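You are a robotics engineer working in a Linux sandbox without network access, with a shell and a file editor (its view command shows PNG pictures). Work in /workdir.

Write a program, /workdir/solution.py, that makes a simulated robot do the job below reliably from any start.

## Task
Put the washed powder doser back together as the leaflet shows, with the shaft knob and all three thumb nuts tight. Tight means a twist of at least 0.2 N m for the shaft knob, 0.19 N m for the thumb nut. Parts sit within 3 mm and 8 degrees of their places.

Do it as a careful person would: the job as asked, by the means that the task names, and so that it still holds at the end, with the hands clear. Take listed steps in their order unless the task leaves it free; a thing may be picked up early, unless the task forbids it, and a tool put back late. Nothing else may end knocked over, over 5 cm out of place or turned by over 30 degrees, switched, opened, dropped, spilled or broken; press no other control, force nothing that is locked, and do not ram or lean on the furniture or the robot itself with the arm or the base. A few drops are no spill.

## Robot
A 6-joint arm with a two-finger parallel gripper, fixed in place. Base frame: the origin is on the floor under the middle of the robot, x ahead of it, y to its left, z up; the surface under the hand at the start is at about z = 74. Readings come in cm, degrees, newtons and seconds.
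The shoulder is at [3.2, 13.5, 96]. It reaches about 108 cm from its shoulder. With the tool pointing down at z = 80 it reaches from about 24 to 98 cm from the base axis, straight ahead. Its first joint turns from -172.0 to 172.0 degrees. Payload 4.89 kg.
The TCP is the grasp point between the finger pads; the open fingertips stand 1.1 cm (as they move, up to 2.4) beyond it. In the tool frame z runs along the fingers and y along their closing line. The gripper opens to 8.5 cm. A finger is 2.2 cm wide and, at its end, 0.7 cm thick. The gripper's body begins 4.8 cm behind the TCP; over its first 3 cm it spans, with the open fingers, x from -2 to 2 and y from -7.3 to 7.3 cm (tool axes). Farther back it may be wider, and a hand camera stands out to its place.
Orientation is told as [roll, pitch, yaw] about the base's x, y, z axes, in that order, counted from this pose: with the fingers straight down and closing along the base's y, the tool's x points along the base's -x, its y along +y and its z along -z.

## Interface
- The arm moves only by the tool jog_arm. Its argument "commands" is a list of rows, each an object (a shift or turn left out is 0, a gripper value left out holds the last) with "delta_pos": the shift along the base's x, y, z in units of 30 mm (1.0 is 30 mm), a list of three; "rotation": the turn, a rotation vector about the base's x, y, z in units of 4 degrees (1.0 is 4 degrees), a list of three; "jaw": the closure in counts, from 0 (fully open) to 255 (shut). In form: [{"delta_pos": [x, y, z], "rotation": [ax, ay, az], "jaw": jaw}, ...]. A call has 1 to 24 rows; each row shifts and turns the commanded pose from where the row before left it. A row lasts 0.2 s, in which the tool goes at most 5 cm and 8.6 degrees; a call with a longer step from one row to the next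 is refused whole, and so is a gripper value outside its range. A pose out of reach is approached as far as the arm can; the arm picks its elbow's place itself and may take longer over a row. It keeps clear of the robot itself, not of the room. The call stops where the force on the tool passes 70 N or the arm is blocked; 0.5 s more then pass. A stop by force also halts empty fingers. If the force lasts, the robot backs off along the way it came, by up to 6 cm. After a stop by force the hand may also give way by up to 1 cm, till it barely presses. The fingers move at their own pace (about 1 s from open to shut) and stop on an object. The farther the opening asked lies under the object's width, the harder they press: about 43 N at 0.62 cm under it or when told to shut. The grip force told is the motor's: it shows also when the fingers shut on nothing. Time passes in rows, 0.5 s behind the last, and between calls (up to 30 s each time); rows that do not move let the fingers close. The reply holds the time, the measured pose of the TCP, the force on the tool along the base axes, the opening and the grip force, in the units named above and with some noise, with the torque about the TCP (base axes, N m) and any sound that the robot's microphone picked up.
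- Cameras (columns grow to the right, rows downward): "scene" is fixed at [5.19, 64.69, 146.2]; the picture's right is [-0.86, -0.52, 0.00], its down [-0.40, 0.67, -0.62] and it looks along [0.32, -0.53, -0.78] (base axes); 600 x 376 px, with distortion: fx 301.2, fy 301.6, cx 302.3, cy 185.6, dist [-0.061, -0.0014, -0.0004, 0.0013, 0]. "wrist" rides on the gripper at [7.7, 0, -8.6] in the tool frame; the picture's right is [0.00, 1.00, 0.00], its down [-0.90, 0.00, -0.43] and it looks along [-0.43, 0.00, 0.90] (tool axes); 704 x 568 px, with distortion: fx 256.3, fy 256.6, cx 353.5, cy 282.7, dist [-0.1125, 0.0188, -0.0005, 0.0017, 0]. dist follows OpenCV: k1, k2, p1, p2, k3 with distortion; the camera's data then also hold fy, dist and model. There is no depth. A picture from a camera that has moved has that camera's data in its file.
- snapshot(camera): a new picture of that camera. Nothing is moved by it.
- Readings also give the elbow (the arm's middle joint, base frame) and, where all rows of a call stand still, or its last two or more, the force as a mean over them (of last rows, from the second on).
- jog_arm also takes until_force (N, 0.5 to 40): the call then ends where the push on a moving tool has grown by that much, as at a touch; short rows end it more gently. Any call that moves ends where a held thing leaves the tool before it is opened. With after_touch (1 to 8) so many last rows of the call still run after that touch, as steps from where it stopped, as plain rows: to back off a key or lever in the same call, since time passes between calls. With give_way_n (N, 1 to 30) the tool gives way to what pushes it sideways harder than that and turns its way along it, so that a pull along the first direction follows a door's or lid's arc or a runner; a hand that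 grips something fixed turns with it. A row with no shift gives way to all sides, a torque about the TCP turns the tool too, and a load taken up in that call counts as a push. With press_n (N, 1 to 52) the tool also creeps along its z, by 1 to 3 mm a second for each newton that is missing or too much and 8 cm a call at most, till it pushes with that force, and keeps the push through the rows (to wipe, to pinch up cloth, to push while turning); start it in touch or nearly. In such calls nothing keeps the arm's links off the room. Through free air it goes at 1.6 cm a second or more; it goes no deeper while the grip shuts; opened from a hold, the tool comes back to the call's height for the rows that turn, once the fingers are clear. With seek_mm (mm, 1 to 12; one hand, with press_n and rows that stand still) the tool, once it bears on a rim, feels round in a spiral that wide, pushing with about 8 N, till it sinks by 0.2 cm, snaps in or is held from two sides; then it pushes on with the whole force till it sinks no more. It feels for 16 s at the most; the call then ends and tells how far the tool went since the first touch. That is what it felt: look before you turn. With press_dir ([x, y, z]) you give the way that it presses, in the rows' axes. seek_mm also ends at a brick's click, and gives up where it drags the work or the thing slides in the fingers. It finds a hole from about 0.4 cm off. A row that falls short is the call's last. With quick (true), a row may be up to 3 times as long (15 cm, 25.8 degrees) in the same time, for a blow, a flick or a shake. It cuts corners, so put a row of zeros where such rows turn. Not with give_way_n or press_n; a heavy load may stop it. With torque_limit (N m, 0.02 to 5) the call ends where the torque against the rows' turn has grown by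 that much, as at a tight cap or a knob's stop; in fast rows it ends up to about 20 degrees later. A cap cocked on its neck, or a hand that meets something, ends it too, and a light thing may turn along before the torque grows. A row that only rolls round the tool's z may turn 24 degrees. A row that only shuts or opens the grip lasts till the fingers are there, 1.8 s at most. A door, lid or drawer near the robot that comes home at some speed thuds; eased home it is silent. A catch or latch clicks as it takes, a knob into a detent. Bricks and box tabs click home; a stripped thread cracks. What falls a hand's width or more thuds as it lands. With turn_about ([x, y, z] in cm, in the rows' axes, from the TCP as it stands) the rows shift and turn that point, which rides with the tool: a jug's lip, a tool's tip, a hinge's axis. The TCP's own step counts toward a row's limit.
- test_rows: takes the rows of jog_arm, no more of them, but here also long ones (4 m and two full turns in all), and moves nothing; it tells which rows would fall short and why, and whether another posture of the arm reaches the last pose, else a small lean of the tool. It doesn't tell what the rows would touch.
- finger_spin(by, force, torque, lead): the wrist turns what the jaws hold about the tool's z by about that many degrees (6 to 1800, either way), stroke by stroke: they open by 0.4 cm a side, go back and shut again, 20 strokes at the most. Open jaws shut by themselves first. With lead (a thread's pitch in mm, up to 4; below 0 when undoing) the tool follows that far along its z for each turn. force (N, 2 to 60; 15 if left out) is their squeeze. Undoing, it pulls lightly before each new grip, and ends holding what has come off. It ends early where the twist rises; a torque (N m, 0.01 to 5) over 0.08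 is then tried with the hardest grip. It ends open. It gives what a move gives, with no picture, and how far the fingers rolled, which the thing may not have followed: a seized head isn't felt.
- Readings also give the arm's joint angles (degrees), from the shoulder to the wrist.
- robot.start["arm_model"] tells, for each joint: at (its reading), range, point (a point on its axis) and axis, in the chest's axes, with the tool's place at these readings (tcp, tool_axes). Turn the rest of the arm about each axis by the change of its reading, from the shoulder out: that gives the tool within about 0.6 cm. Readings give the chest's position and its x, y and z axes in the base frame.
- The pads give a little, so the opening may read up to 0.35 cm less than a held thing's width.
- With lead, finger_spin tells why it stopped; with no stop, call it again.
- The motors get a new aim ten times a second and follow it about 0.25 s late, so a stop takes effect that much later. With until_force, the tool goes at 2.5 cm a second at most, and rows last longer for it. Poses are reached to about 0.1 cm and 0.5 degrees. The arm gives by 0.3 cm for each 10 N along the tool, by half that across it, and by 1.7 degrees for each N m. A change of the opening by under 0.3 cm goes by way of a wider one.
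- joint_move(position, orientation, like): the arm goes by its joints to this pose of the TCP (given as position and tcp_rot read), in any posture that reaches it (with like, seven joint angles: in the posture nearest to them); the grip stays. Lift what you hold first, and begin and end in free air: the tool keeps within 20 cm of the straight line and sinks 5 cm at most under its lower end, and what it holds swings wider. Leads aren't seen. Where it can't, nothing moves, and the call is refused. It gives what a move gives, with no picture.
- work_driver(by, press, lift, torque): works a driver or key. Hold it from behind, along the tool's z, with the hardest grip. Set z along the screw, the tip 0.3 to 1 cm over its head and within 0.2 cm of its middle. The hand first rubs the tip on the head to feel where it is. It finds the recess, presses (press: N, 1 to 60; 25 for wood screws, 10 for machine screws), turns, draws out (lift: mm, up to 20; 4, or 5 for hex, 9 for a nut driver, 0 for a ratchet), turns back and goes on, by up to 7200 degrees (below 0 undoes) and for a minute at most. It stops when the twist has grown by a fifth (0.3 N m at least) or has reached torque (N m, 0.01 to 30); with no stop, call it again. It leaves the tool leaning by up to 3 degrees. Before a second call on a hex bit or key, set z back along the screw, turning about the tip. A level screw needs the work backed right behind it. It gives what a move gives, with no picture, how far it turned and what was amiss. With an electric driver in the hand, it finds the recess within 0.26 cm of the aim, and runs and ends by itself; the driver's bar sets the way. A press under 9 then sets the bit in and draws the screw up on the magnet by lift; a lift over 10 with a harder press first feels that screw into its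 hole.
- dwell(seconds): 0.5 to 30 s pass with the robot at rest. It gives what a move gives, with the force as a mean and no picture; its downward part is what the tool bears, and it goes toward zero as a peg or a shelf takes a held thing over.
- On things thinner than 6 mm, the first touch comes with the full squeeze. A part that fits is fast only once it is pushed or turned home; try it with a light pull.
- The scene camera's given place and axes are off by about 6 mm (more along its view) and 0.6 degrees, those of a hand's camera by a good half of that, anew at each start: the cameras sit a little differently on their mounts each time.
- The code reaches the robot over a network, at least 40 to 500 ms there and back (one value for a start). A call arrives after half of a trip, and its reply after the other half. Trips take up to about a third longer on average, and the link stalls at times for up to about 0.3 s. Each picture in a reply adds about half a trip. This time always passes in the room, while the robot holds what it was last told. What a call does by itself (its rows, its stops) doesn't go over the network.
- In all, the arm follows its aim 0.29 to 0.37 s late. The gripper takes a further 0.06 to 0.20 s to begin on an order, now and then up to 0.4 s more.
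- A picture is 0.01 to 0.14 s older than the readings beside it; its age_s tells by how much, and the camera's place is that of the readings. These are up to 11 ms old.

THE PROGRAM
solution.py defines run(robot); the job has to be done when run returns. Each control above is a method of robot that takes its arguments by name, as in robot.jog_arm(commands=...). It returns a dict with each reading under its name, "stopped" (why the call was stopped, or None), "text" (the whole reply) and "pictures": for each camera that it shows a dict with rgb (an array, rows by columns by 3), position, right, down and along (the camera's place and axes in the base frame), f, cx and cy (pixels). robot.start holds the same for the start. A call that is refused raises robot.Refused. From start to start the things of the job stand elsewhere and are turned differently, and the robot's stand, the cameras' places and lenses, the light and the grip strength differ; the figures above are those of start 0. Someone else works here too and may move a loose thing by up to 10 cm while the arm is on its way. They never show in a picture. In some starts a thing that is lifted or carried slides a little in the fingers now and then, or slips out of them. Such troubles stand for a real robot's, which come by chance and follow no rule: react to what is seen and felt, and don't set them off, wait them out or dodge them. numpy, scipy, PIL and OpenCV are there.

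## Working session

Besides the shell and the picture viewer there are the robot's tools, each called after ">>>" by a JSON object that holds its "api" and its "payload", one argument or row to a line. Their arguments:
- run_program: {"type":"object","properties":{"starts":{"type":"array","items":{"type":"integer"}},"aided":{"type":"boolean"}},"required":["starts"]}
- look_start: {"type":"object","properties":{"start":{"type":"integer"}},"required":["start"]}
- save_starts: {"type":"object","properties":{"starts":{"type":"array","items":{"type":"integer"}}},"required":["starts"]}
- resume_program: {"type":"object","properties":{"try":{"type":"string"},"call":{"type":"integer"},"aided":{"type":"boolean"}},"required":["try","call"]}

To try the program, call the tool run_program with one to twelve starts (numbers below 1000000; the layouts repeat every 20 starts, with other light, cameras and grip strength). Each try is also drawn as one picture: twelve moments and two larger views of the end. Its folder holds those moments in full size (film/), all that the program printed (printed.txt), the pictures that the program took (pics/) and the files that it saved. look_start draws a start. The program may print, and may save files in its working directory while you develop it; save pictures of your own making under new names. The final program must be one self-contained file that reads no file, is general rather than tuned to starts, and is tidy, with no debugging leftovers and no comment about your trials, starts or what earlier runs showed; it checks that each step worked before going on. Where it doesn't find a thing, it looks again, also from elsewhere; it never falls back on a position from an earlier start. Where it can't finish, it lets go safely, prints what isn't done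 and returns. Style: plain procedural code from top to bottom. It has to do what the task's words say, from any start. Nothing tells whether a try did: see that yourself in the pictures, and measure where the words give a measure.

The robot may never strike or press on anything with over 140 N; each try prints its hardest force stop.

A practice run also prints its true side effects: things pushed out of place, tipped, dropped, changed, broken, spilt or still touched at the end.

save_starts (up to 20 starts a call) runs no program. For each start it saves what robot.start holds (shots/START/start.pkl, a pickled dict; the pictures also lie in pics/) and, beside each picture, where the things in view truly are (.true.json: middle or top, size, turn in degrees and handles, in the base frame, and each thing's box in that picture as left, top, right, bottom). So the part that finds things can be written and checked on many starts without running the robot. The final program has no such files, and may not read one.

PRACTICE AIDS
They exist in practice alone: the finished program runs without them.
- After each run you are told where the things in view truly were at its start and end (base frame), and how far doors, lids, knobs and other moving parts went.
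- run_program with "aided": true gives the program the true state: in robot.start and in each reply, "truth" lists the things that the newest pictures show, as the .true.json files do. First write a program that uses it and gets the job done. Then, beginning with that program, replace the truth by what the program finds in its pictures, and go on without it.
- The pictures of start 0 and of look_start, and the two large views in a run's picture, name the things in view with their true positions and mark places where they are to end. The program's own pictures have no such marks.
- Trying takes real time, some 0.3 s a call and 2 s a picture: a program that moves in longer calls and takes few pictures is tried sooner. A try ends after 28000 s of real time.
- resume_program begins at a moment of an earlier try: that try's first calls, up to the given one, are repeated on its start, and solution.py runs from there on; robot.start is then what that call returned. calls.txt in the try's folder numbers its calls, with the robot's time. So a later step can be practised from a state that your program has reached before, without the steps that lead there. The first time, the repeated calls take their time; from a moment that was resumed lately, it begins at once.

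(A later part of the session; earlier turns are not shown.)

```bash
cd /workdir; cat src/e_move.py src/f_plan.py
```

```text
# ---------------------------------------------------------------- the arm

def note(reply):
    S.p = np.array(reply["position"], float)
    S.R = Rotation.from_euler("xyz", reply["tcp_rot"], degrees=True).as_matrix() @ FINGERS_DOWN
    S.width, S.force, S.joints = reply["width"], np.array(reply["ft_force"], float), reply["joint angles"]
    S.reply = reply
    return reply["stopped"] or ("out of reach" if "out of reach" in reply.get("text", "") else None)


def aim_anew():
    S.aim, S.checks = (S.p, S.R), np.ones(5)


def jog(rows, **options):
    """Runs the rows and keeps count of the commanded pose; returns why they were stopped, or None."""
    for first in range(0, len(rows), 24):
        stopped = note(S.robot.jog_arm(commands=rows[first:first + 24], **options))
        for step in rows[first:first + 24]:
            S.aim = nudged(S.aim, np.r_[step["delta_pos"], step["rotation"]] * (3, 3, 3, 4, 4, 4))
        if stopped or "press_n" in options or "give_way_n" in options:
            aim_anew()
        if stopped:
            return stopped
    return None


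def steady():
    """Sets the count of the commanded pose right by a reading in free air; all but its yaw scatters around it."""
    error = np.r_[S.p - S.aim[0], turn_vector(S.R @ S.aim[1].T)]
    log("steady", error.round(2), S.checks[:3])  #DBG
    if np.abs(error[:3]).max() > 1 or np.abs(error[3:]).max() > 3:
        aim_anew()
    else:
        S.checks = np.minimum(S.checks + 1, 8)
        S.aim = nudged(S.aim, np.r_[np.clip(error[:5], -0.25, 0.25) / S.checks, error[5]])


def row(shift=(0, 0, 0), rotation=(0, 0, 0)):
    return {"delta_pos": [float(a) / 3 for a in shift], "rotation": [float(a) / 4 for a in rotation]}


def jaw_row(width):
    return {**row(), "jaw": int(np.clip(round((FULL_OPENING - width) * 30), 0, 255))}


def open_to(width):
    if abs(S.width - width) > 0.1:
        jog([jaw_row(width)])


def wrist_joints(p, R):
    """Where the three joints of the wrist are in this pose, from the hand to the forearm."""
    wrist = p - 24.2 * R[:, 2]
    offset = wrist - S.pivot
    across = about_z(heading(offset) - np.degrees(np.arcsin(13.3 / max(np.hypot(*offset[:2]), 14))))[:, 1]
    middle = wrist - 10 * unit(np.cross(R[:, 2], across))
    return np.array([wrist, middle, middle - 13.3 * across])


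def yaw_of(R):
    """The tool's yaw, its lean left aside."""
    M = R @ FINGERS_DOWN
    return np.degrees(np.arctan2(M[1, 0] - M[0, 1], M[0, 0] + M[1, 1]))


def twist(p, R):
    """How far the last joint is from its middle in this pose."""
    joints = wrist_joints(p, R)
    return heading((joints[1] - joints[0]) @ R)


def stretch(p, R):
    """The distance from shoulder to wrist in this pose; the straight arm spans 81.7."""
    return float(np.linalg.norm(wrist_joints(p, R)[2] - S.pivot))


def reachable(p, R):
    return 19 < stretch(p, R) < 81 and abs(twist(p, R)) < 166


def pulled_in(pose):
    """The pose, drawn toward the robot till it is in reach."""
    p, R = pose
    while stretch(p, R) > 81 and apart(p, S.pivot) > 40:
        p = p + 0.3 * unit((S.pivot - p) * [1, 1, 0])
    return p, R


def above(pose, height):
    return pose[0] + height * UP, pose[1]


def backed(tool, distance):
    return tool[0] - distance * tool[1][:, 2], tool[1]


def poses_between(start, end, step):
    """The way from pose to pose: round the robot's column, and with the last joint inside its range."""
    (p0, R0), (p1, R1) = start, end
    a0, a1 = p0 - S.pivot, p1 - S.pivot
    swing = wrap(heading(a1) - heading(a0))
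    yaw0, yaw1 = yaw_of(R0), yaw_of(R1)
    spin = wrap(yaw1 - yaw0)
    spin += 360 * round((twist(p1, R1) - twist(p0, R0) + swing - spin) / 360)
    lean0, lean1 = turn_vector(R0 @ tool_axes(yaw0).T), turn_vector(R1 @ tool_axes(yaw1).T)

    def blend(first, last, t):
        bend = swing if abs(swing) > 40 else 0
        return about_z(bend * t) @ (first + t * (about_z(-bend) @ last - first))

    def pose_at(t):
        return S.pivot + blend(a0, a1, t), turn(blend(lean0, lean1, t)) @ tool_axes(yaw0 + spin * t)

    fine = [pose_at(t) for t in np.linspace(0, 1, 21)]
    count = max(20 * max(np.linalg.norm(b[0] - a[0]) / step, np.linalg.norm(turn_vector(b[1] @ a[1].T)) / 8)
                for a, b in zip(fine, fine[1:]))
    return [start, *[pulled_in(pose_at(t)) for t in np.linspace(0, 1, int(np.ceil(count)) + 1)[1:-1]], end]


def rows_between(start, end, step):
    poses = poses_between(start, end, step)
    return [row(b[0] - a[0], turn_vector(b[1] @ a[1].T)) for a, b in zip(poses, poses[1:])]


def move(*poses, step=4.0, rest=0):
    """Goes through the poses, pausing at each corner."""
    rows, last = [], S.aim
    for pose in poses:
        rows += ([row()] if rows else []) + rows_between(last, pose, step)
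        last = pose
    stopped = jog(rows + [row()] * rest)
    if stopped:
        raise Hitch(f"the move ended early ({stopped})")


def advance(way, length, force, pace=0.5):
    """Goes this way by length, or till it meets this force; tells whether it did."""
    count, (p, R), checks = max(1, int(np.ceil(length / pace))), S.aim, S.checks
    stopped = jog([row(way * length / count)] * count, until_force=force)
    if stopped:
        S.aim, S.checks = (p + way * ((S.p - p) @ way), R), np.where(np.abs(np.r_[way, 0, 0]) > 0.3, 1, checks)
    return bool(stopped)


def look():
    return make_view(S.robot.snapshot(camera="wrist")["pictures"]["wrist"], S.width)


def camera_at(point, yaw, lean=0.0):
    """The tool pose that puts the camera at this point."""
    R = tool_axes(yaw, lean)
    return np.array(point, float) - R @ CAMERA_IN_TOOL, R


# ---------------------------------------------------------------- room for the gripper

def lathe(*profile, at=(0, 0)):
    """Points on the skin of a round body, given as (radius, height) pairs."""
    rings = []
    for a, b in zip(np.array(profile, float), profile[1:]):
        for radius, z in np.linspace(a, b, int(np.linalg.norm(b - a) / 0.45) + 2):
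            angles = np.linspace(0, 2 * np.pi, int(radius * 18) + 1, endpoint=False)
            rings.append(np.c_[at[0] + radius * np.cos(angles), at[1] + radius * np.sin(angles), z + 0 * angles])
    return np.vstack(rings)


def block(*spans):
    return box_corners(*[np.linspace(low, high, int((high - low) / 0.5) + 2) for low, high in spans])


BODIES = {
    "white disc": lathe((7.2, 0), (7.2, 1), (1.6, 1), (1.6, 2.6), (0, 2.6)),
    "blue disc": lathe((7.2, 0), (7.2, 0.8), (1.6, 0.8), (1.6, 2.2), (0, 2.2)),
    "ring": lathe((1.6, 0), (1.6, 1.2), (1, 1.2)),
    "sleeve": lathe((1.6, 0), (1.6, 4.6), (1.3, 4.6)),
    "knob": lathe((1.4, 0), (1.64, 0.9), (1.64, 2.2), (0, 2.2)),
    "nut": lathe((0.87, 0), (1.2, 0.45), (1.2, 1.6), (0, 1.6)),
    "wiper": np.r_[block((-4.35, 4.35), (-1.1, 1.1), (0, 1.2)), block((0.4, 4), (-0.15, 0.15), (-1.2, 0))],
    "bridge": block((-11.6, 11.6), (-2.2, 2.2), (0, 1)),
    "hopper": lathe((1.6, 0), (1.6, 2.8), (2, 2.9), (4.5, 7.1), (4.6, 11.3), (4.3, 11.3)),
    "screen": lathe((4.2, 0), (4.2, 0.5), (0.7, 0.5), (0.7, 3), (0, 3)),
    "lid": lathe((4.7, 0), (4.7, 1), (1.05, 1), (1.05, 3.1), (0, 3.1)),
    "doser": np.vstack([
        block((-8.5, 8.5), (-12.5, 12.5), (3.6, 4)), lathe((7.4, 4.5), (0.9, 4.5), (0.9, 10.4), (0.4, 11.6)),
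        lathe((1, 4), (1, 10.3), (0.4, 12.7), at=WIPER_POST),
        *[lathe((0.8, 4), (0.8, 11.2), (0.4, 11.2), (0.4, 13.2), at=at) for at in BRIDGE_POSTS],
        *[lathe((0.9, 0), (0.9, 3.5), at=at) for at in rectangle(7.2, 11.2)]]),
}
HEIGHTS = {kind: body[:, 2].max() for kind, body in BODIES.items()}
EITHER_WAY_UP = ("sleeve", "ring", "bridge")

# The ways in which a part can lie on the table, as turns from upright; the first is its usual one.
LIES = {**{kind: [(0, 0, 0), (0, 14, 0)] for kind in BODIES},
        **{kind: [(0, 0, 0), (0, 90, 0)] for kind in ("sleeve", "ring")},
        "nut": [(0, 0, 0), (0, 50, 0), (0, 90, 0), (0, 180, 0)],
        "knob": [(0, 0, 0), (0, 75, 0), (0, 180, 0)],
        "hopper": [(0, 0, 0), (0, 67, 0), (0, 90, 0), (0, 180, 0)],
        "wiper": [(0, -14, 0), (52, 0, 0), (-52, 0, 0), (90, 0, 0), (-90, 0, 0), (180, 0, 0), (0, 90, 0)]}
MIDDLES = {kind: (body.min(0) + body.max(0)) / 2 for kind, body in BODIES.items()}


def resting(kind, R, at, level=TABLE):
    """The pose of a part that is turned like this and rests on the level, its middle over at."""
    body = BODIES[kind] @ R.T
    return np.r_[at[:2] - (body.min(0) + body.max(0))[:2] / 2, level - body[:, 2].min()], R


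def standing(pose):
    return tilt_of(pose[1]) < 30


def normalised(kind, pose):
    """The same pose, told with the right side up where the part has none."""
    if kind in EITHER_WAY_UP and pose[1][2, 2] < -0.1:
        return compose(pose, (HEIGHTS[kind] * UP, turn([180, 0, 0])))
    return pose


def form_of(part):
    return (SHAPES if standing(part.pose) else WHOLES)[part.kind]


def middle_of(part):
    return place(part.pose, MIDDLES[part.kind])


def without(parts, part):
    return [other for other in parts if other is not part]


def solid(mask, size):
    return cv2.morphologyEx(mask.astype(np.uint8), cv2.MORPH_OPEN, np.ones((size, size))) > 0


def table_grid():
    """Cells over all the table: in the doser's frame, and in the robot's."""
    local = plan_grid((0, 0), 68, 0.4)
    return local, S.base[0][:2] + local @ S.base[1][:2, :2].T


def map_table(views):
    """Notes the table's outline, and points on the leaflet behind the doser."""
    local, grid = table_grid()
    table, seen = fused([table_view(view) for view in views], grid, TABLE, "table")
    S.outline = ConvexHull(grid[solid(table > 0.7, 12)]).equations
    leaflet = solid((cv2.medianBlur(table, 5) < 0.4) & seen & (local[..., 0] > 9), 24)
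    for strip, line in zip(leaflet[::3], local[::3]):
        if strip.any() and abs(line[0, 1]) < 62:
            u, v = line[strip.argmax()]
            slope = [(u + 0.45 * z + back, v, z) for z in range(28) for back in range(0, 28 - z, 2)]
            S.leaflet = np.r_[S.leaflet, place(S.base, slope)]


def map_holders(views):
    """Notes points on the black holders, of which only the hopper's is tall.

    What is known of them gives way where three of these views show the place.
    """
    views, (_, grid), points = [table_view(view) for view in views], table_grid(), []
    vacant, tall = on_table(grid) > 3, False
    for part in S.loose:
        for core in place(part.pose, CORES[part.kind]) if part.kind != "wiper" else ():
            distance = np.linalg.norm(grid - core[:2], axis=-1)
            vacant, tall = vacant & (distance > FEET[part.kind] + 0.6), tall | (part.kind == "hopper") & (distance < 6)
    for height in np.arange(0.6, 3.7, 0.5):
        black = solid((fused(views, grid, TABLE + height, "holder")[0] > 0.8) & vacant & (tall | (height < 2)), 3)
        points.append(np.c_[grid[black], np.full(black.sum(), TABLE + height)])
    old, new = S.holders, np.vstack(points)
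    if len(old):
        old, new = old[times_seen(views, old) < 3], new[times_seen(views, new) >= 3]
    S.holders = np.r_[old, new]


def times_seen(views, points):
    return sum(sees(view, project(view, points)).astype(int) for view in views)


def obstacles(but=None):
    things = [place(part.pose, BODIES[part.kind]) for part in S.loose + S.fitted if part is not but]
    return np.vstack([place(S.base, BODIES["doser"]), S.leaflet, S.holders, *things])


def unhidden(views, middle, but=None):
    """The views without the places where a known thing may hide a part that has its middle here."""
    points = surroundings(obstacles(but), middle, middle[2] + 1)[0]
    return [masked(view, points, 0.4) for view in views]


def surroundings(points, middle, lowest=TABLE):
    """The obstacles that the gripper can meet near middle, and the tall ones that the wrist can meet."""
    near = (np.linalg.norm(points[:, :2] - middle[:2], axis=1) < 26) & (points[:, 2] > lowest)
    return points[near], points[points[:, 2] > TABLE + 4][::3]


def gripper_boxes(width, opening):
    """The gripper between two openings, as boxes (low and high corner) on one side of the tool."""
    inner, outer, tip = width / 2, opening / 2, tip_depth(width)
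    link = np.linspace(outer + 3.05, max(outer + 3.05, 6.7), 4)
    return np.array([[(-1.1, inner, -30), (1.1, outer + 0.8, tip)],
                     [(-1.35, inner, -30), (1.35, outer + 1.5, tip - 1.5)],
                     [(-1.95, inner, -30), (1.95, link[0], tip - 3.6)],
                     [(-1.6, inner, -30), (1.6, link[1] + 0.1, -3.2)],
                     [(-2, 0, -30), (2, link[2], -4.5)],
                     [(-2, 0, -30), (2, link[3], -5.6)],
                     [(-5.6, 0, -30), (10.2, 1.8, -7.9)],
                     [(-3.9, 0, -30), (3.9, 3.9, -9.9)]])


def box_feet(tool, boxes):
    """The lowest level of each box."""
    up = tool[1][2]
    return tool[0][2] + (boxes[:, :, ::2] * up[::2]).min(1).sum(1) - abs(up[1]) * boxes[:, 1, 1]


def clearance(tool, boxes, scene):
    """The least gap around gripper and wrist as they come into this pose, from above or along the fingers."""
    points, tall = scene
    feet = box_feet(tool, boxes) - TABLE
    gap = min(feet[1:].min(), np.inf if feet[0] > 0.1 else -2)
    for joint in wrist_joints(*tool):
        gap = min(gap, joint[2] - TABLE - 7, np.linalg.norm(tall - joint, axis=1).min() - 7)
    for rise in (0, 1.2, 2.5, 4, 6) if tool[1][2, 2] > -0.995 else (0,):
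        local = (points - tool[0] - rise * UP) @ tool[1]
        local[:, 1] = np.abs(local[:, 1])
        local = local[(local[:, 2] < 4.5) & (local[:, 1] < 9.5) & (np.abs(local[:, 0] - 2.3) < 10.2)]
        for low, high in boxes if len(local) else ():
            beyond = np.maximum(low - local, local - high)
            gap = min(gap, (np.linalg.norm(np.maximum(beyond, 0), axis=1) + np.minimum(beyond.max(1), 0)).min())
    return gap


def ease(tool, grip, spare, scene, enough, headroom):
    """How well the gripper fits into this pose, opened by spare: up to enough, and below 0 where it touches."""
    if not (reachable(*tool) and reachable(*above(tool, headroom))):
        return -np.inf
    gap = clearance(tool, gripper_boxes(grip.width, grip.width + spare), scene)
    return min(gap, enough) + 3 * min(gap - 0.1, 0)


def best_of(options):
    """The option whose first item is the greatest."""
    return max(options, key=lambda option: option[0], default=(-np.inf, None))


# ---------------------------------------------------------------- choosing a grip

# For each part: the width that the fingers close on, and the height of their tips over the part's foot.
GRIPS = {"white disc": (3.2, 1.25), "blue disc": (3.2, 1.0), "ring": (3.2, 0.2), "sleeve": (3.2, 3.3),
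         "knob": (3.4, 0.9), "nut": (2.4, 0.45), "wiper": (2.2, 0.25), "bridge": (0.96, 0.2),
         "hopper": (0.45, 8.8), "screen": (1.36, 1.3), "lid": (2.1, 1.35)}
SCREWED = ("knob", "nut")
LEANS = (0, -12, 12, -24, 24, -36, 36)


def grip_spots(kind, lean):
    """Where on a part the fingers may close: x, y, the tool's yaw, the width, and what speaks against it."""
    yaws, width = range(0, 360, 60 if kind == "knob" else 15), GRIPS[kind][0]
    if kind == "bridge":
        beside_hole = [(0, y, yaw, width, 0) for y in (-1.72, 1.72) for yaw in (0, 180) if lean == 0]
        return beside_hole + [(x, 0, yaw, 4.4, 0.05 + 0.03 * abs(x))
                              for x in (0, -2.7, 2.7, -5, 5, -7.5, 7.5) for yaw in (0, 180)]
    if kind == "wiper":
        return [(x, 0, yaw, width, 0.05 * abs(x + 1)) for x in (-2, -1, 0, 1, 2, 3) for yaw in (0, 180)]
    if kind == "hopper":
        return [(*about_z(yaw)[:2, 1] * side, yaw, width, 0) for yaw in yaws for side in (-4.38, 4.38)]
    return [(*about_z(yaw)[:2, 0] * off, yaw, width, 0.3 * abs(off)) for yaw in yaws
            for off in ((0,) if kind in SCREWED else (0, -0.55, 0.55))]


def upright_grips(kind, leans):
    """The grips on a standing part: the tool's pose in its frame, the width, and what speaks against each."""
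    for lean in leans:
        edge = 0.7 * np.clip(lean / 25, -1, 1)
        z = GRIPS[kind][1] + (1.1 - abs(edge)) * np.sin(np.radians(abs(lean)))
        for x, y, yaw, width, cost in grip_spots(kind, lean):
            R = tool_axes(yaw, lean)
            yield SimpleNamespace(pose=(np.array([x, y, z]) - R @ (edge, 0, tip_depth(width)), R),
                                  width=width, cost=cost + 0.008 * abs(lean), lie=turn(LIES[kind][0]))


def ranked(part, grips, points):
    """The grips that the part can be taken with where it lies, the best first, each with its rating.

    A grip counts for less each time that one like it was tried in this step of the job.
    """
    scene, options, best = surroundings(points, part.pose[0], TABLE + 0.1), [], -np.inf
    for grip in grips:
        if 0.75 - grip.cost > best - 0.4:
            tool = compose(part.pose, grip.pose)
            rating = ease(tool, grip, SPARE, scene, 0.75, 4) - grip.cost - 0.0005 * abs(twist(*tool))
            rating -= 0.5 * sum(apart(tool[0], p) < 1.5 and np.trace(tool[1] @ R.T) > 2.6 for p, R in S.tried)
            options, best = options + [(rating, grip)], max(best, rating)
    return sorted([option for option in options if option[0] > -2], key=lambda option: -option[0])


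def seat_scene(seat, but=None):
    return surroundings(obstacles(but), seat[0], seat[0][2] - 1.5)


def plan_setting(kind, grip, seat, scene):
    """The best of the ways in which a part that is held in this grip sits alike on its seat: rating and pose."""
    options, count = [], 24 if kind == "knob" else SIDES.get(kind, 24)
    for k in range(count):
        pose = compose(seat, level_pose(0, 0, 0, 360 * k / count))
        tool = compose(pose, grip.pose)
        rating = ease(tool, grip, 0.55, scene, 0.5, ENTRIES[kind] + 1)
        options.append((rating - 0.0005 * abs(twist(*tool) - 160 * (kind in SCREWED)), pose))
    return best_of(options)


def plan_grip(part, seat):
    """The grip with the most room both where a standing part is and at its seat: its rating and the grip."""
    scene, best = seat_scene(seat, part), (-np.inf, None)
    for rating, grip in ranked(part, upright_grips(part.kind, (0,) if part.kind in SCREWED else LEANS), obstacles(part)):
        if rating + 0.4 < best[0]:
            break
        best = best_of([best, (rating + plan_setting(part.kind, grip, seat, scene)[0], grip)])
    return best


def way_out(part):
    """The least level shift that takes a part clear of what hangs over it."""
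    body, (points, _) = place(part.pose, BODIES[part.kind]), surroundings(obstacles(part), part.pose[0])
    beside = cKDTree(points)
    overhead = cKDTree(points[points[:, 2] > body[:, 2].max() + 0.3][:, :2].reshape(-1, 2))
    room = min(0.3, beside.query(body)[0].min()) - 0.05
    for length in np.arange(0, 9, 0.75):
        for way in [about_z(angle)[:, 0] for angle in range(0, 360, 20)] if length else [0 * UP]:
            if overhead.query((body + length * way)[:, :2], distance_upper_bound=0.55)[0].min() > 0.55 and all(
                    beside.query(body + t * way, distance_upper_bound=1)[0].min() > room
                    for t in np.arange(0.4, length + 0.4, 0.4)):
                return length * way
    return 0 * UP
```

```bash
cd /workdir; cat src/g_seat.py src/g_turn.py src/h_hand.py
```

```text
# ---------------------------------------------------------------- where the parts belong

ORDER = (["white disc", "ring"] + ["sleeve"] * 6
         + ["blue disc", "knob", "wiper", "nut", "bridge", "nut", "nut", "hopper", "screen", "lid"])

# How far over its seat a part first meets the doser.
ENTRIES = {"white disc": 7.2, "ring": 4.6, "sleeve": 1.0, "blue disc": 3.4, "knob": 1.2, "wiper": 2.4,
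           "nut": 1.2, "bridge": 2.0, "hopper": 2.9, "screen": 4.0, "lid": 0.7}


def fitted(kind):
    return [part for part in S.fitted if part.kind == kind]


def within_reach(seat):
    """The seat of a knob or nut, leaned toward the robot as far as the arm needs to work along its axis."""
    axis = unit(np.cross(seat[0] - S.pivot, UP))
    for lean in np.arange(0, 12, 0.5):
        pose = seat[0] + 0.8 * (UP - turn(lean * axis) @ UP), turn(lean * axis) @ seat[1]
        if stretch(*above(compose(pose, (3 * UP, FINGERS_DOWN)), 2.3)) < 80.9:
            break
    return pose


def seat_of(kind):
    """The pose in which the next part of this kind belongs."""
    done = len(fitted(kind))
    if kind == "sleeve":
        return compose(fitted("white disc")[0].pose, level_pose(*POCKETS[done], 0))
    if kind == "blue disc":
        return above(fitted("white disc")[0].pose, 3.8)
    if kind in ("screen", "lid"):
        return above(fitted("hopper")[0].pose, 7.3 if kind == "screen" else 10.6)
    if kind == "nut":
        return within_reach(compose(S.base, level_pose(*(WIPER_POST, *BRIDGE_POSTS)[done], 12.2 if done else 11.7)))
    if kind == "knob":
        return within_reach(compose(S.base, level_pose(0, 0, 10.6)))
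    return compose(S.base, {
        "white disc": level_pose(0, 0, 4.6), "ring": level_pose(0, 0, 7.2),
        "wiper": level_pose(WIPER_POST[0], WIPER_POST[1] + WIPER_HOLE, 10.5, -90),
        "bridge": level_pose(*HOPPER_SEAT, 11.2, 90), "hopper": level_pose(*HOPPER_SEAT, 9.4)}[kind])


# ---------------------------------------------------------------- righting a part, or bringing it within reach

# The heights on a round part's axis at which it can be gripped when it lies.
WAISTS = {"sleeve": (3.5, 2.3), "ring": (0.6,), "nut": (1.0,), "knob": (1.5,)}


def laying_pose(pose, grip):
    """The tool's pose for setting a part down in this pose, with the fingertips just off the table."""
    tool = compose(pose, grip.pose)
    return above(tool, max(0, TABLE + 0.2 - box_feet(tool, gripper_boxes(grip.width, grip.width))[0]))


def rising_axes(kind, R):
    """The axes of a lying part of which one should be turned upward next."""
    if kind == "wiper":
        return [R[:, 2] if abs(R[2, 0]) > 0.7 else -R[:, 0]]
    if kind not in (*WAISTS, "hopper"):
        return []
    if R[2, 2] < -0.7:
        return [R @ about_z(yaw)[:, 0] for yaw in range(0, 360, 30)]
    return [R[:, 2], -R[:, 2]] if kind in EITHER_WAY_UP else [R[:, 2]]


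def tipping_holds(kind, R, axis, across):
    """Where a lying part may be held while this axis is turned up: the width and the points."""
    if kind == "wiper":
        spots, raised = ((-1, 1), 0) if abs(R[2, 0]) > 0.7 else ((-2.2,), 0.4)
        return 2.2 * abs(across[1]) + 1.2 * abs(across[2]), [(x, 0, 0.6) + raised * R[2] for x in spots]
    if kind == "hopper" and R[2, 2] < -0.7:
        return 3.2, [1.4 * UP]
    if kind == "hopper":
        return 1.1, [10.6 * UP + side * across for side in (-4.25, 4.25)]
    heights = [HEIGHTS[kind] - z if axis @ R[:, 2] < -0.5 else z for z in WAISTS[kind]]
    return GRIPS[kind][0], [z * UP for z in heights]


def tipping_grips(kind, pose):
    """The grips across a lying part with which it can be set down a quarter turn nearer to standing."""
    for axis in rising_axes(kind, pose[1]):
        closing = unit(np.cross(axis, UP))
        lie = turn(closing * np.degrees(np.arccos(axis[2]))) @ pose[1]
        if kind == "wiper" and lie[2, 2] > 0.9:
            lie = about_z(heading(lie[:, 0])) @ turn(LIES[kind][0])
        width, points = tipping_holds(kind, pose[1], axis, closing @ pose[1])
        leans = (63, 56, 49, 42, 35) if kind == "hopper" else (35, 42, 49, 56)
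        for lean, side, point, edge, depth in product(leans, (1, -1), points, (0, -0.6, 0.6), (1.2, 0.7, 0.35)):
            fingers = turn(-lean * closing) @ np.cross(axis, closing)
            R = np.c_[np.cross(side * closing, fingers), side * closing, fingers]
            tool = place(pose, point) - R @ (edge, 0, tip_depth(width) - depth), R
            grip = SimpleNamespace(pose=compose(invert(pose), tool), width=width, lie=lie)
            laid = resting(kind, lie, (0, 0))
            laying = laying_pose(laid, grip)
            fall = laying[0][2] - compose(laid, grip.pose)[0][2]
            grip.cost = 0.3 * abs(edge) + 0.4 * (1.2 - depth) + fall + 0.01 * (63 - lean) * (kind == "hopper")
            boxes = gripper_boxes(width, width + SPARE)
            if box_feet(laying, boxes)[1:].min() > TABLE + 0.6 and box_feet(tool, boxes).min() > TABLE + 0.1:
                yield grip


def rough_grips(kind, pose):
    """Grips across the whole of a part, good enough to bring it to a place with more room."""
    body, spots = place(pose, BODIES[kind]), place(pose, CORES[kind] + BODIES[kind].mean(0))
    holds = [(0, 0.4), (-0.6, 0.4), (0.6, 0.4)] if len(spots) == 1 else [(0, 0.4), (0, -0.05)]
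    for spot, yaw, lean, (edge, depth) in product(spots, range(0, 360, 12), (0, -18, 18, -36, 36, -54, 54), holds):
        R = tool_axes(yaw, lean)
        local = (body - spot) @ R
        across = local[np.abs(local[:, 0] + edge) < 1.1, 1]
        width = np.ptp(across) if len(across) else np.inf
        if width < (7 if len(spots) == 1 else 2 * FEET[kind] + 1.8):
            tool = spot + R @ (-edge, (across.min() + across.max()) / 2, depth - tip_depth(width)), R
            rise = max(0, body[:, 2].min() + 0.25 - box_feet(tool, gripper_boxes(width, width))[0])
            cost = 1 + 0.004 * abs(lean) + 0.3 * abs(edge) - 0.5 * depth + rise + 0.1 * (width - 2 * FEET[kind])
            if rise < 0.7:
                yield SimpleNamespace(pose=compose(invert(pose), above(tool, rise)),
                                      width=width, lie=pose[1], cost=cost)


def free_spots(points, near):
    """Places on the table with room around them, well within reach."""
    grid = plan_grid(S.pivot, 78, 3)
    reach = np.linalg.norm(grid - S.pivot[:2], axis=-1)
    usable = (on_table(grid) > 12) & (reach > 40) & (reach < 76)
    room = cKDTree(points[:, :2]).query(grid)[0]
    score = usable * (10 + np.minimum(room, 14) - 0.05 * np.linalg.norm(grid - near[:2], axis=-1))
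    return [np.r_[grid[cell], TABLE] for _, cell in peaks_of(score, grid, 0, 10, 4)]


def plan_laying(part, grip, lie):
    """Where to set a part down in this lie so that it is easy to take again: the rating and its pose."""
    points, options, best = obstacles(part), [], (-np.inf, None)
    beside = cKDTree(points[:, :2])
    for rank, spot in enumerate(free_spots(points, part.pose[0])):
        scene = surroundings(points, spot)
        for yaw in range(0, 360, 30):
            pose = resting(part.kind, about_z(yaw) @ lie, spot)
            tool, room = laying_pose(pose, grip), beside.query(place(pose, BODIES[part.kind])[:, :2])[0].min()
            options.append((ease(tool, grip, SPARE, scene, 0.5, 4) + min(room - 2, 0)
                            - 0.02 * rank - 0.0005 * abs(twist(*tool)), pose))
    for rating, pose in sorted(options, key=lambda option: -option[0]):
        if rating < best[0] + 0.25:
            break
        if not standing(normalised(part.kind, pose)):
            laid = SimpleNamespace(kind=part.kind, pose=pose)
            grips = sorted(tipping_grips(part.kind, pose), key=lambda grip: grip.cost)
            rating += best_of(ranked(laid, grips, points))[0] - 0.75 + min([grip.cost for grip in grips] + [2])
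        best = best_of([best, (rating, pose)])
    return best


def plan_detour(part, seat):
    """How to set a part down elsewhere, nearer to standing if it lies: the rating, the grip and the new pose."""
    fine = upright_grips(part.kind, range(-48, 49, 8)) if standing(part.pose) else tipping_grips(part.kind, part.pose)
    grips, best = [*fine, *rough_grips(part.kind, part.pose)], (-np.inf, None, None)
    for rating, grip in ranked(part, sorted(grips, key=lambda grip: grip.cost), obstacles(part))[:8]:
        if rating + 0.2 < best[0]:
            break
        laying, pose = plan_laying(part, grip, grip.lie)
        best = best_of([best, (rating + laying, grip, pose)])
    rating, grip, pose = best
    if grip and standing(part.pose):
        rating = min(rating, plan_grip(SimpleNamespace(kind=part.kind, pose=pose), seat)[0])
    return rating, grip, pose


# ---------------------------------------------------------------- getting about

def hang(R):
    """How far the gripper or what it holds reaches under the TCP."""
    depth = -box_feet((0 * UP, R), gripper_boxes(0, S.width)).min()
    if S.held is None:
        return depth
    return max(depth, -(place(invert(S.grip.pose), BODIES[S.held.kind]) @ R[2]).min())


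def go(*poses, step=4.0):
    """Goes through the poses and comes to rest in free air."""
    move(*poses, step=min(step, 2.5) if S.held else step, rest=2)
    steady()


def is_clear(way, points):
    """Whether the gripper and what it holds keep their distance from these points in all poses of the way."""
    boxes, beside = gripper_boxes(0, S.width), cKDTree(points)
    load = place(invert(S.grip.pose), BODIES[S.held.kind][::3]) if S.held else np.zeros((1, 3))
    return all(beside.query(place(pose, load), distance_upper_bound=2)[0].min() > 1.7
               and clearance(pose, boxes, surroundings(points, pose[0])) > 1.2 for pose in way)


def travel(goal):
    """Goes to the goal: with empty hand over the top of everything, with a part no higher than need be."""
    start, corners = S.aim, []
    if apart(S.p, goal[0]) > 1.5 or np.linalg.norm(turn_vector(goal[1] @ S.R.T)) > 8:
        points, depth = obstacles(), max(hang(R) for _, R in poses_between(start, goal, 50))
        top = max([TABLE + 13.2] + [place(part.pose, BODIES[part.kind])[:, 2].max() for part in S.fitted + S.loose])
        least = (TABLE + 5 if S.held else top + 1.5) + depth
        for height in np.arange(least, max(top + 1.5 + depth, TABLE + 32) + 2.5, 2.5):
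            ends = [pulled_in(above(pose, max(0, height - pose[0][2]))) for pose in (start, goal)]
            if is_clear(poses_between(*ends, 2)[-2:0:-1], points[points[:, 2] > TABLE + 2]):
                break
        corners = [pose for pose, end in zip(ends, (start, goal)) if pose[0][2] > end[0][2] + 0.3]
    go(*corners, goal)


def shoot(point, yaw, lean=0.0):
    """A picture with the camera at this point, or as near to it as reach and room allow."""
    p, R = camera_at(point, yaw, lean)
    outward = unit((p - S.pivot) * [1, 1, 0])
    p = p + outward * max(0, 32 - apart(p - 24.2 * R[:, 2], S.pivot))
    pose, points = pulled_in((p, R)), obstacles()
    excess = twist(*pose) - np.clip(twist(*pose), -160, 160)
    pose = pose[0], pose[1] @ about_z(excess)
    while clearance(pose, gripper_boxes(0, S.width), surroundings(points, pose[0])) < 1.5:
        pose = pulled_in(above(pose, 2))
    travel(pose)
    return look()


def views_around(point, height, sides=(-110, 0, 110)):
    """Pictures of this point from several sides, counted from the robot's."""
    yaws = [heading(point - S.pivot) + side for side in sides]
    return [shoot(point + about_z(yaw) @ (-0.45 * height, 0, height), yaw) for yaw in yaws]


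# ---------------------------------------------------------------- taking and leaving a part

def remeasure(part, views):
    """Measures a loose part anew; False if the last view doesn't show it where it was."""
    views, form = unhidden(views, place(part.pose, MIDDLES[part.kind] + HEIGHTS[part.kind] / 3 * UP), part), form_of(part)
    pose = fit(views, form, part.pose, part.slack, (7, 4, 2.5, 1.5))[0]
    support = fit(views[-1:], form, pose, np.divide(part.slack, 20), (1.5,))[2]
    log("remeasure", part.kind, (pose[0] - part.pose[0]).round(2), turn_vector(pose[1] @ part.pose[1].T).round(1), round(support, 2))  #DBG
    if support > 0.35:
        part.pose = pose
    return support > 0.35


def depth_in(kind, grip):
    """How far the gripper has to draw back from this grip till the fingers are clear of the part."""
    local = place(invert(grip.pose), BODIES[kind])
    return tip_depth(grip.width) - local[np.abs(local[:, 0]) < 1.5, 2].min()


def holding():
    return S.held is not None and 0.45 * min(S.grip.width, GRIPS[S.held.kind][0]) < S.width < S.grip.width + 0.6


def let_go(spare):
    """Opens a little and draws the fingers back from the held part."""
    open_to(max(S.width, S.grip.width) + spare)
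    distance = depth_in(S.held.kind, S.grip) + 1
    S.held = None
    clear = pulled_in(backed(S.aim, distance))
    go(clear, pulled_in(above(clear, max(1, 7 - distance))), step=1.5)


def take(part, grip):
    """Grips a loose part and lifts it clear."""
    kind, views, clear = part.kind, [], depth_in(part.kind, grip)
    log("take", kind, part.pose[0].round(1), "tilt", round(tilt_of(part.pose[1])), "grip", grip.pose[0].round(2), round(grip.width, 2), "lean", round(tilt_of(compose(part.pose, grip.pose)[1] @ FINGERS_DOWN)))  #DBG
    S.focus = part.pose[0]
    if part.slack == FREE:
        views = views_around(middle_of(part), 16 + 0.7 * HEIGHTS[kind], (-70, 70))
    for way_there, distance in ((travel, clear + 10), (go, clear + 2.5)):
        way_there(pulled_in(backed(compose(part.pose, grip.pose), distance)))
        open_to(grip.width + SPARE)
        views.append(look())
        if not remeasure(part, views):
            S.loose = without(S.loose, part)
            raise Hitch("it isn't where it was")
    tool = compose(part.pose, grip.pose)
    S.tried.append(tool)
    go(backed(tool, clear + 0.6))
    way = tool[1][:, 2]
    advance(way, (tool[0] - S.aim[0]) @ way, 6)
    log("down", (S.p - tool[0]).round(2), S.force)  #DBG
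    S.held, S.grip, S.loose = part, SimpleNamespace(**vars(grip)), without(S.loose, part)
    if (tool[0] - S.p) @ way > 0.4:
        let_go(SPARE)
        raise Hitch("the fingers met something on their way down")
    jog([jaw_row(0)])
    jog([row()] * 2)
    log("shut", S.width, S.reply["finger_force"], (S.p - tool[0]).round(2), S.force)  #DBG
    if not holding():
        let_go(SPARE)
        raise Hitch("the fingers didn't close on it")
    view = look()
    if part.slack != FREE and standing(part.pose):
        remeasure(part, [view])
    S.grip.pose = compose(invert(part.pose), view.tool)
    log("grip", (S.grip.pose[0] - grip.pose[0]).round(2), turn_vector(S.grip.pose[1] @ grip.pose[1].T).round(1))  #DBG
    shift = way_out(part)
    if shift.any():
        log("way out", shift.round(1))  #DBG
        advance(UP, 0.3, 15)
        advance(unit(shift), np.linalg.norm(shift), 12)
    if advance(UP, 3.5, 15) and holding():
        let_go(SPARE)
        raise Hitch("it is caught under something")
    if not holding():
        raise Hitch("it slipped out of the fingers")


def lay_down(pose):
    """Sets the held part down on the table in this pose."""
    part, tool = S.held, laying_pose(pose, S.grip)
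    S.focus = None
    travel(above(tool, 3))
    if not holding():
        raise Hitch("it slipped out of the fingers")
    advance(-UP, 3.1, 4, 0.3)
    log("laid", part.kind, pose[0].round(1), "tilt", round(tilt_of(pose[1])), (S.p - tool[0]).round(2), S.width)  #DBG
    S.focus = pose[0]
    let_go(SPARE)
    if not inspect(part.kind, pose):
        raise Hitch("it didn't stay where it was set down")
```

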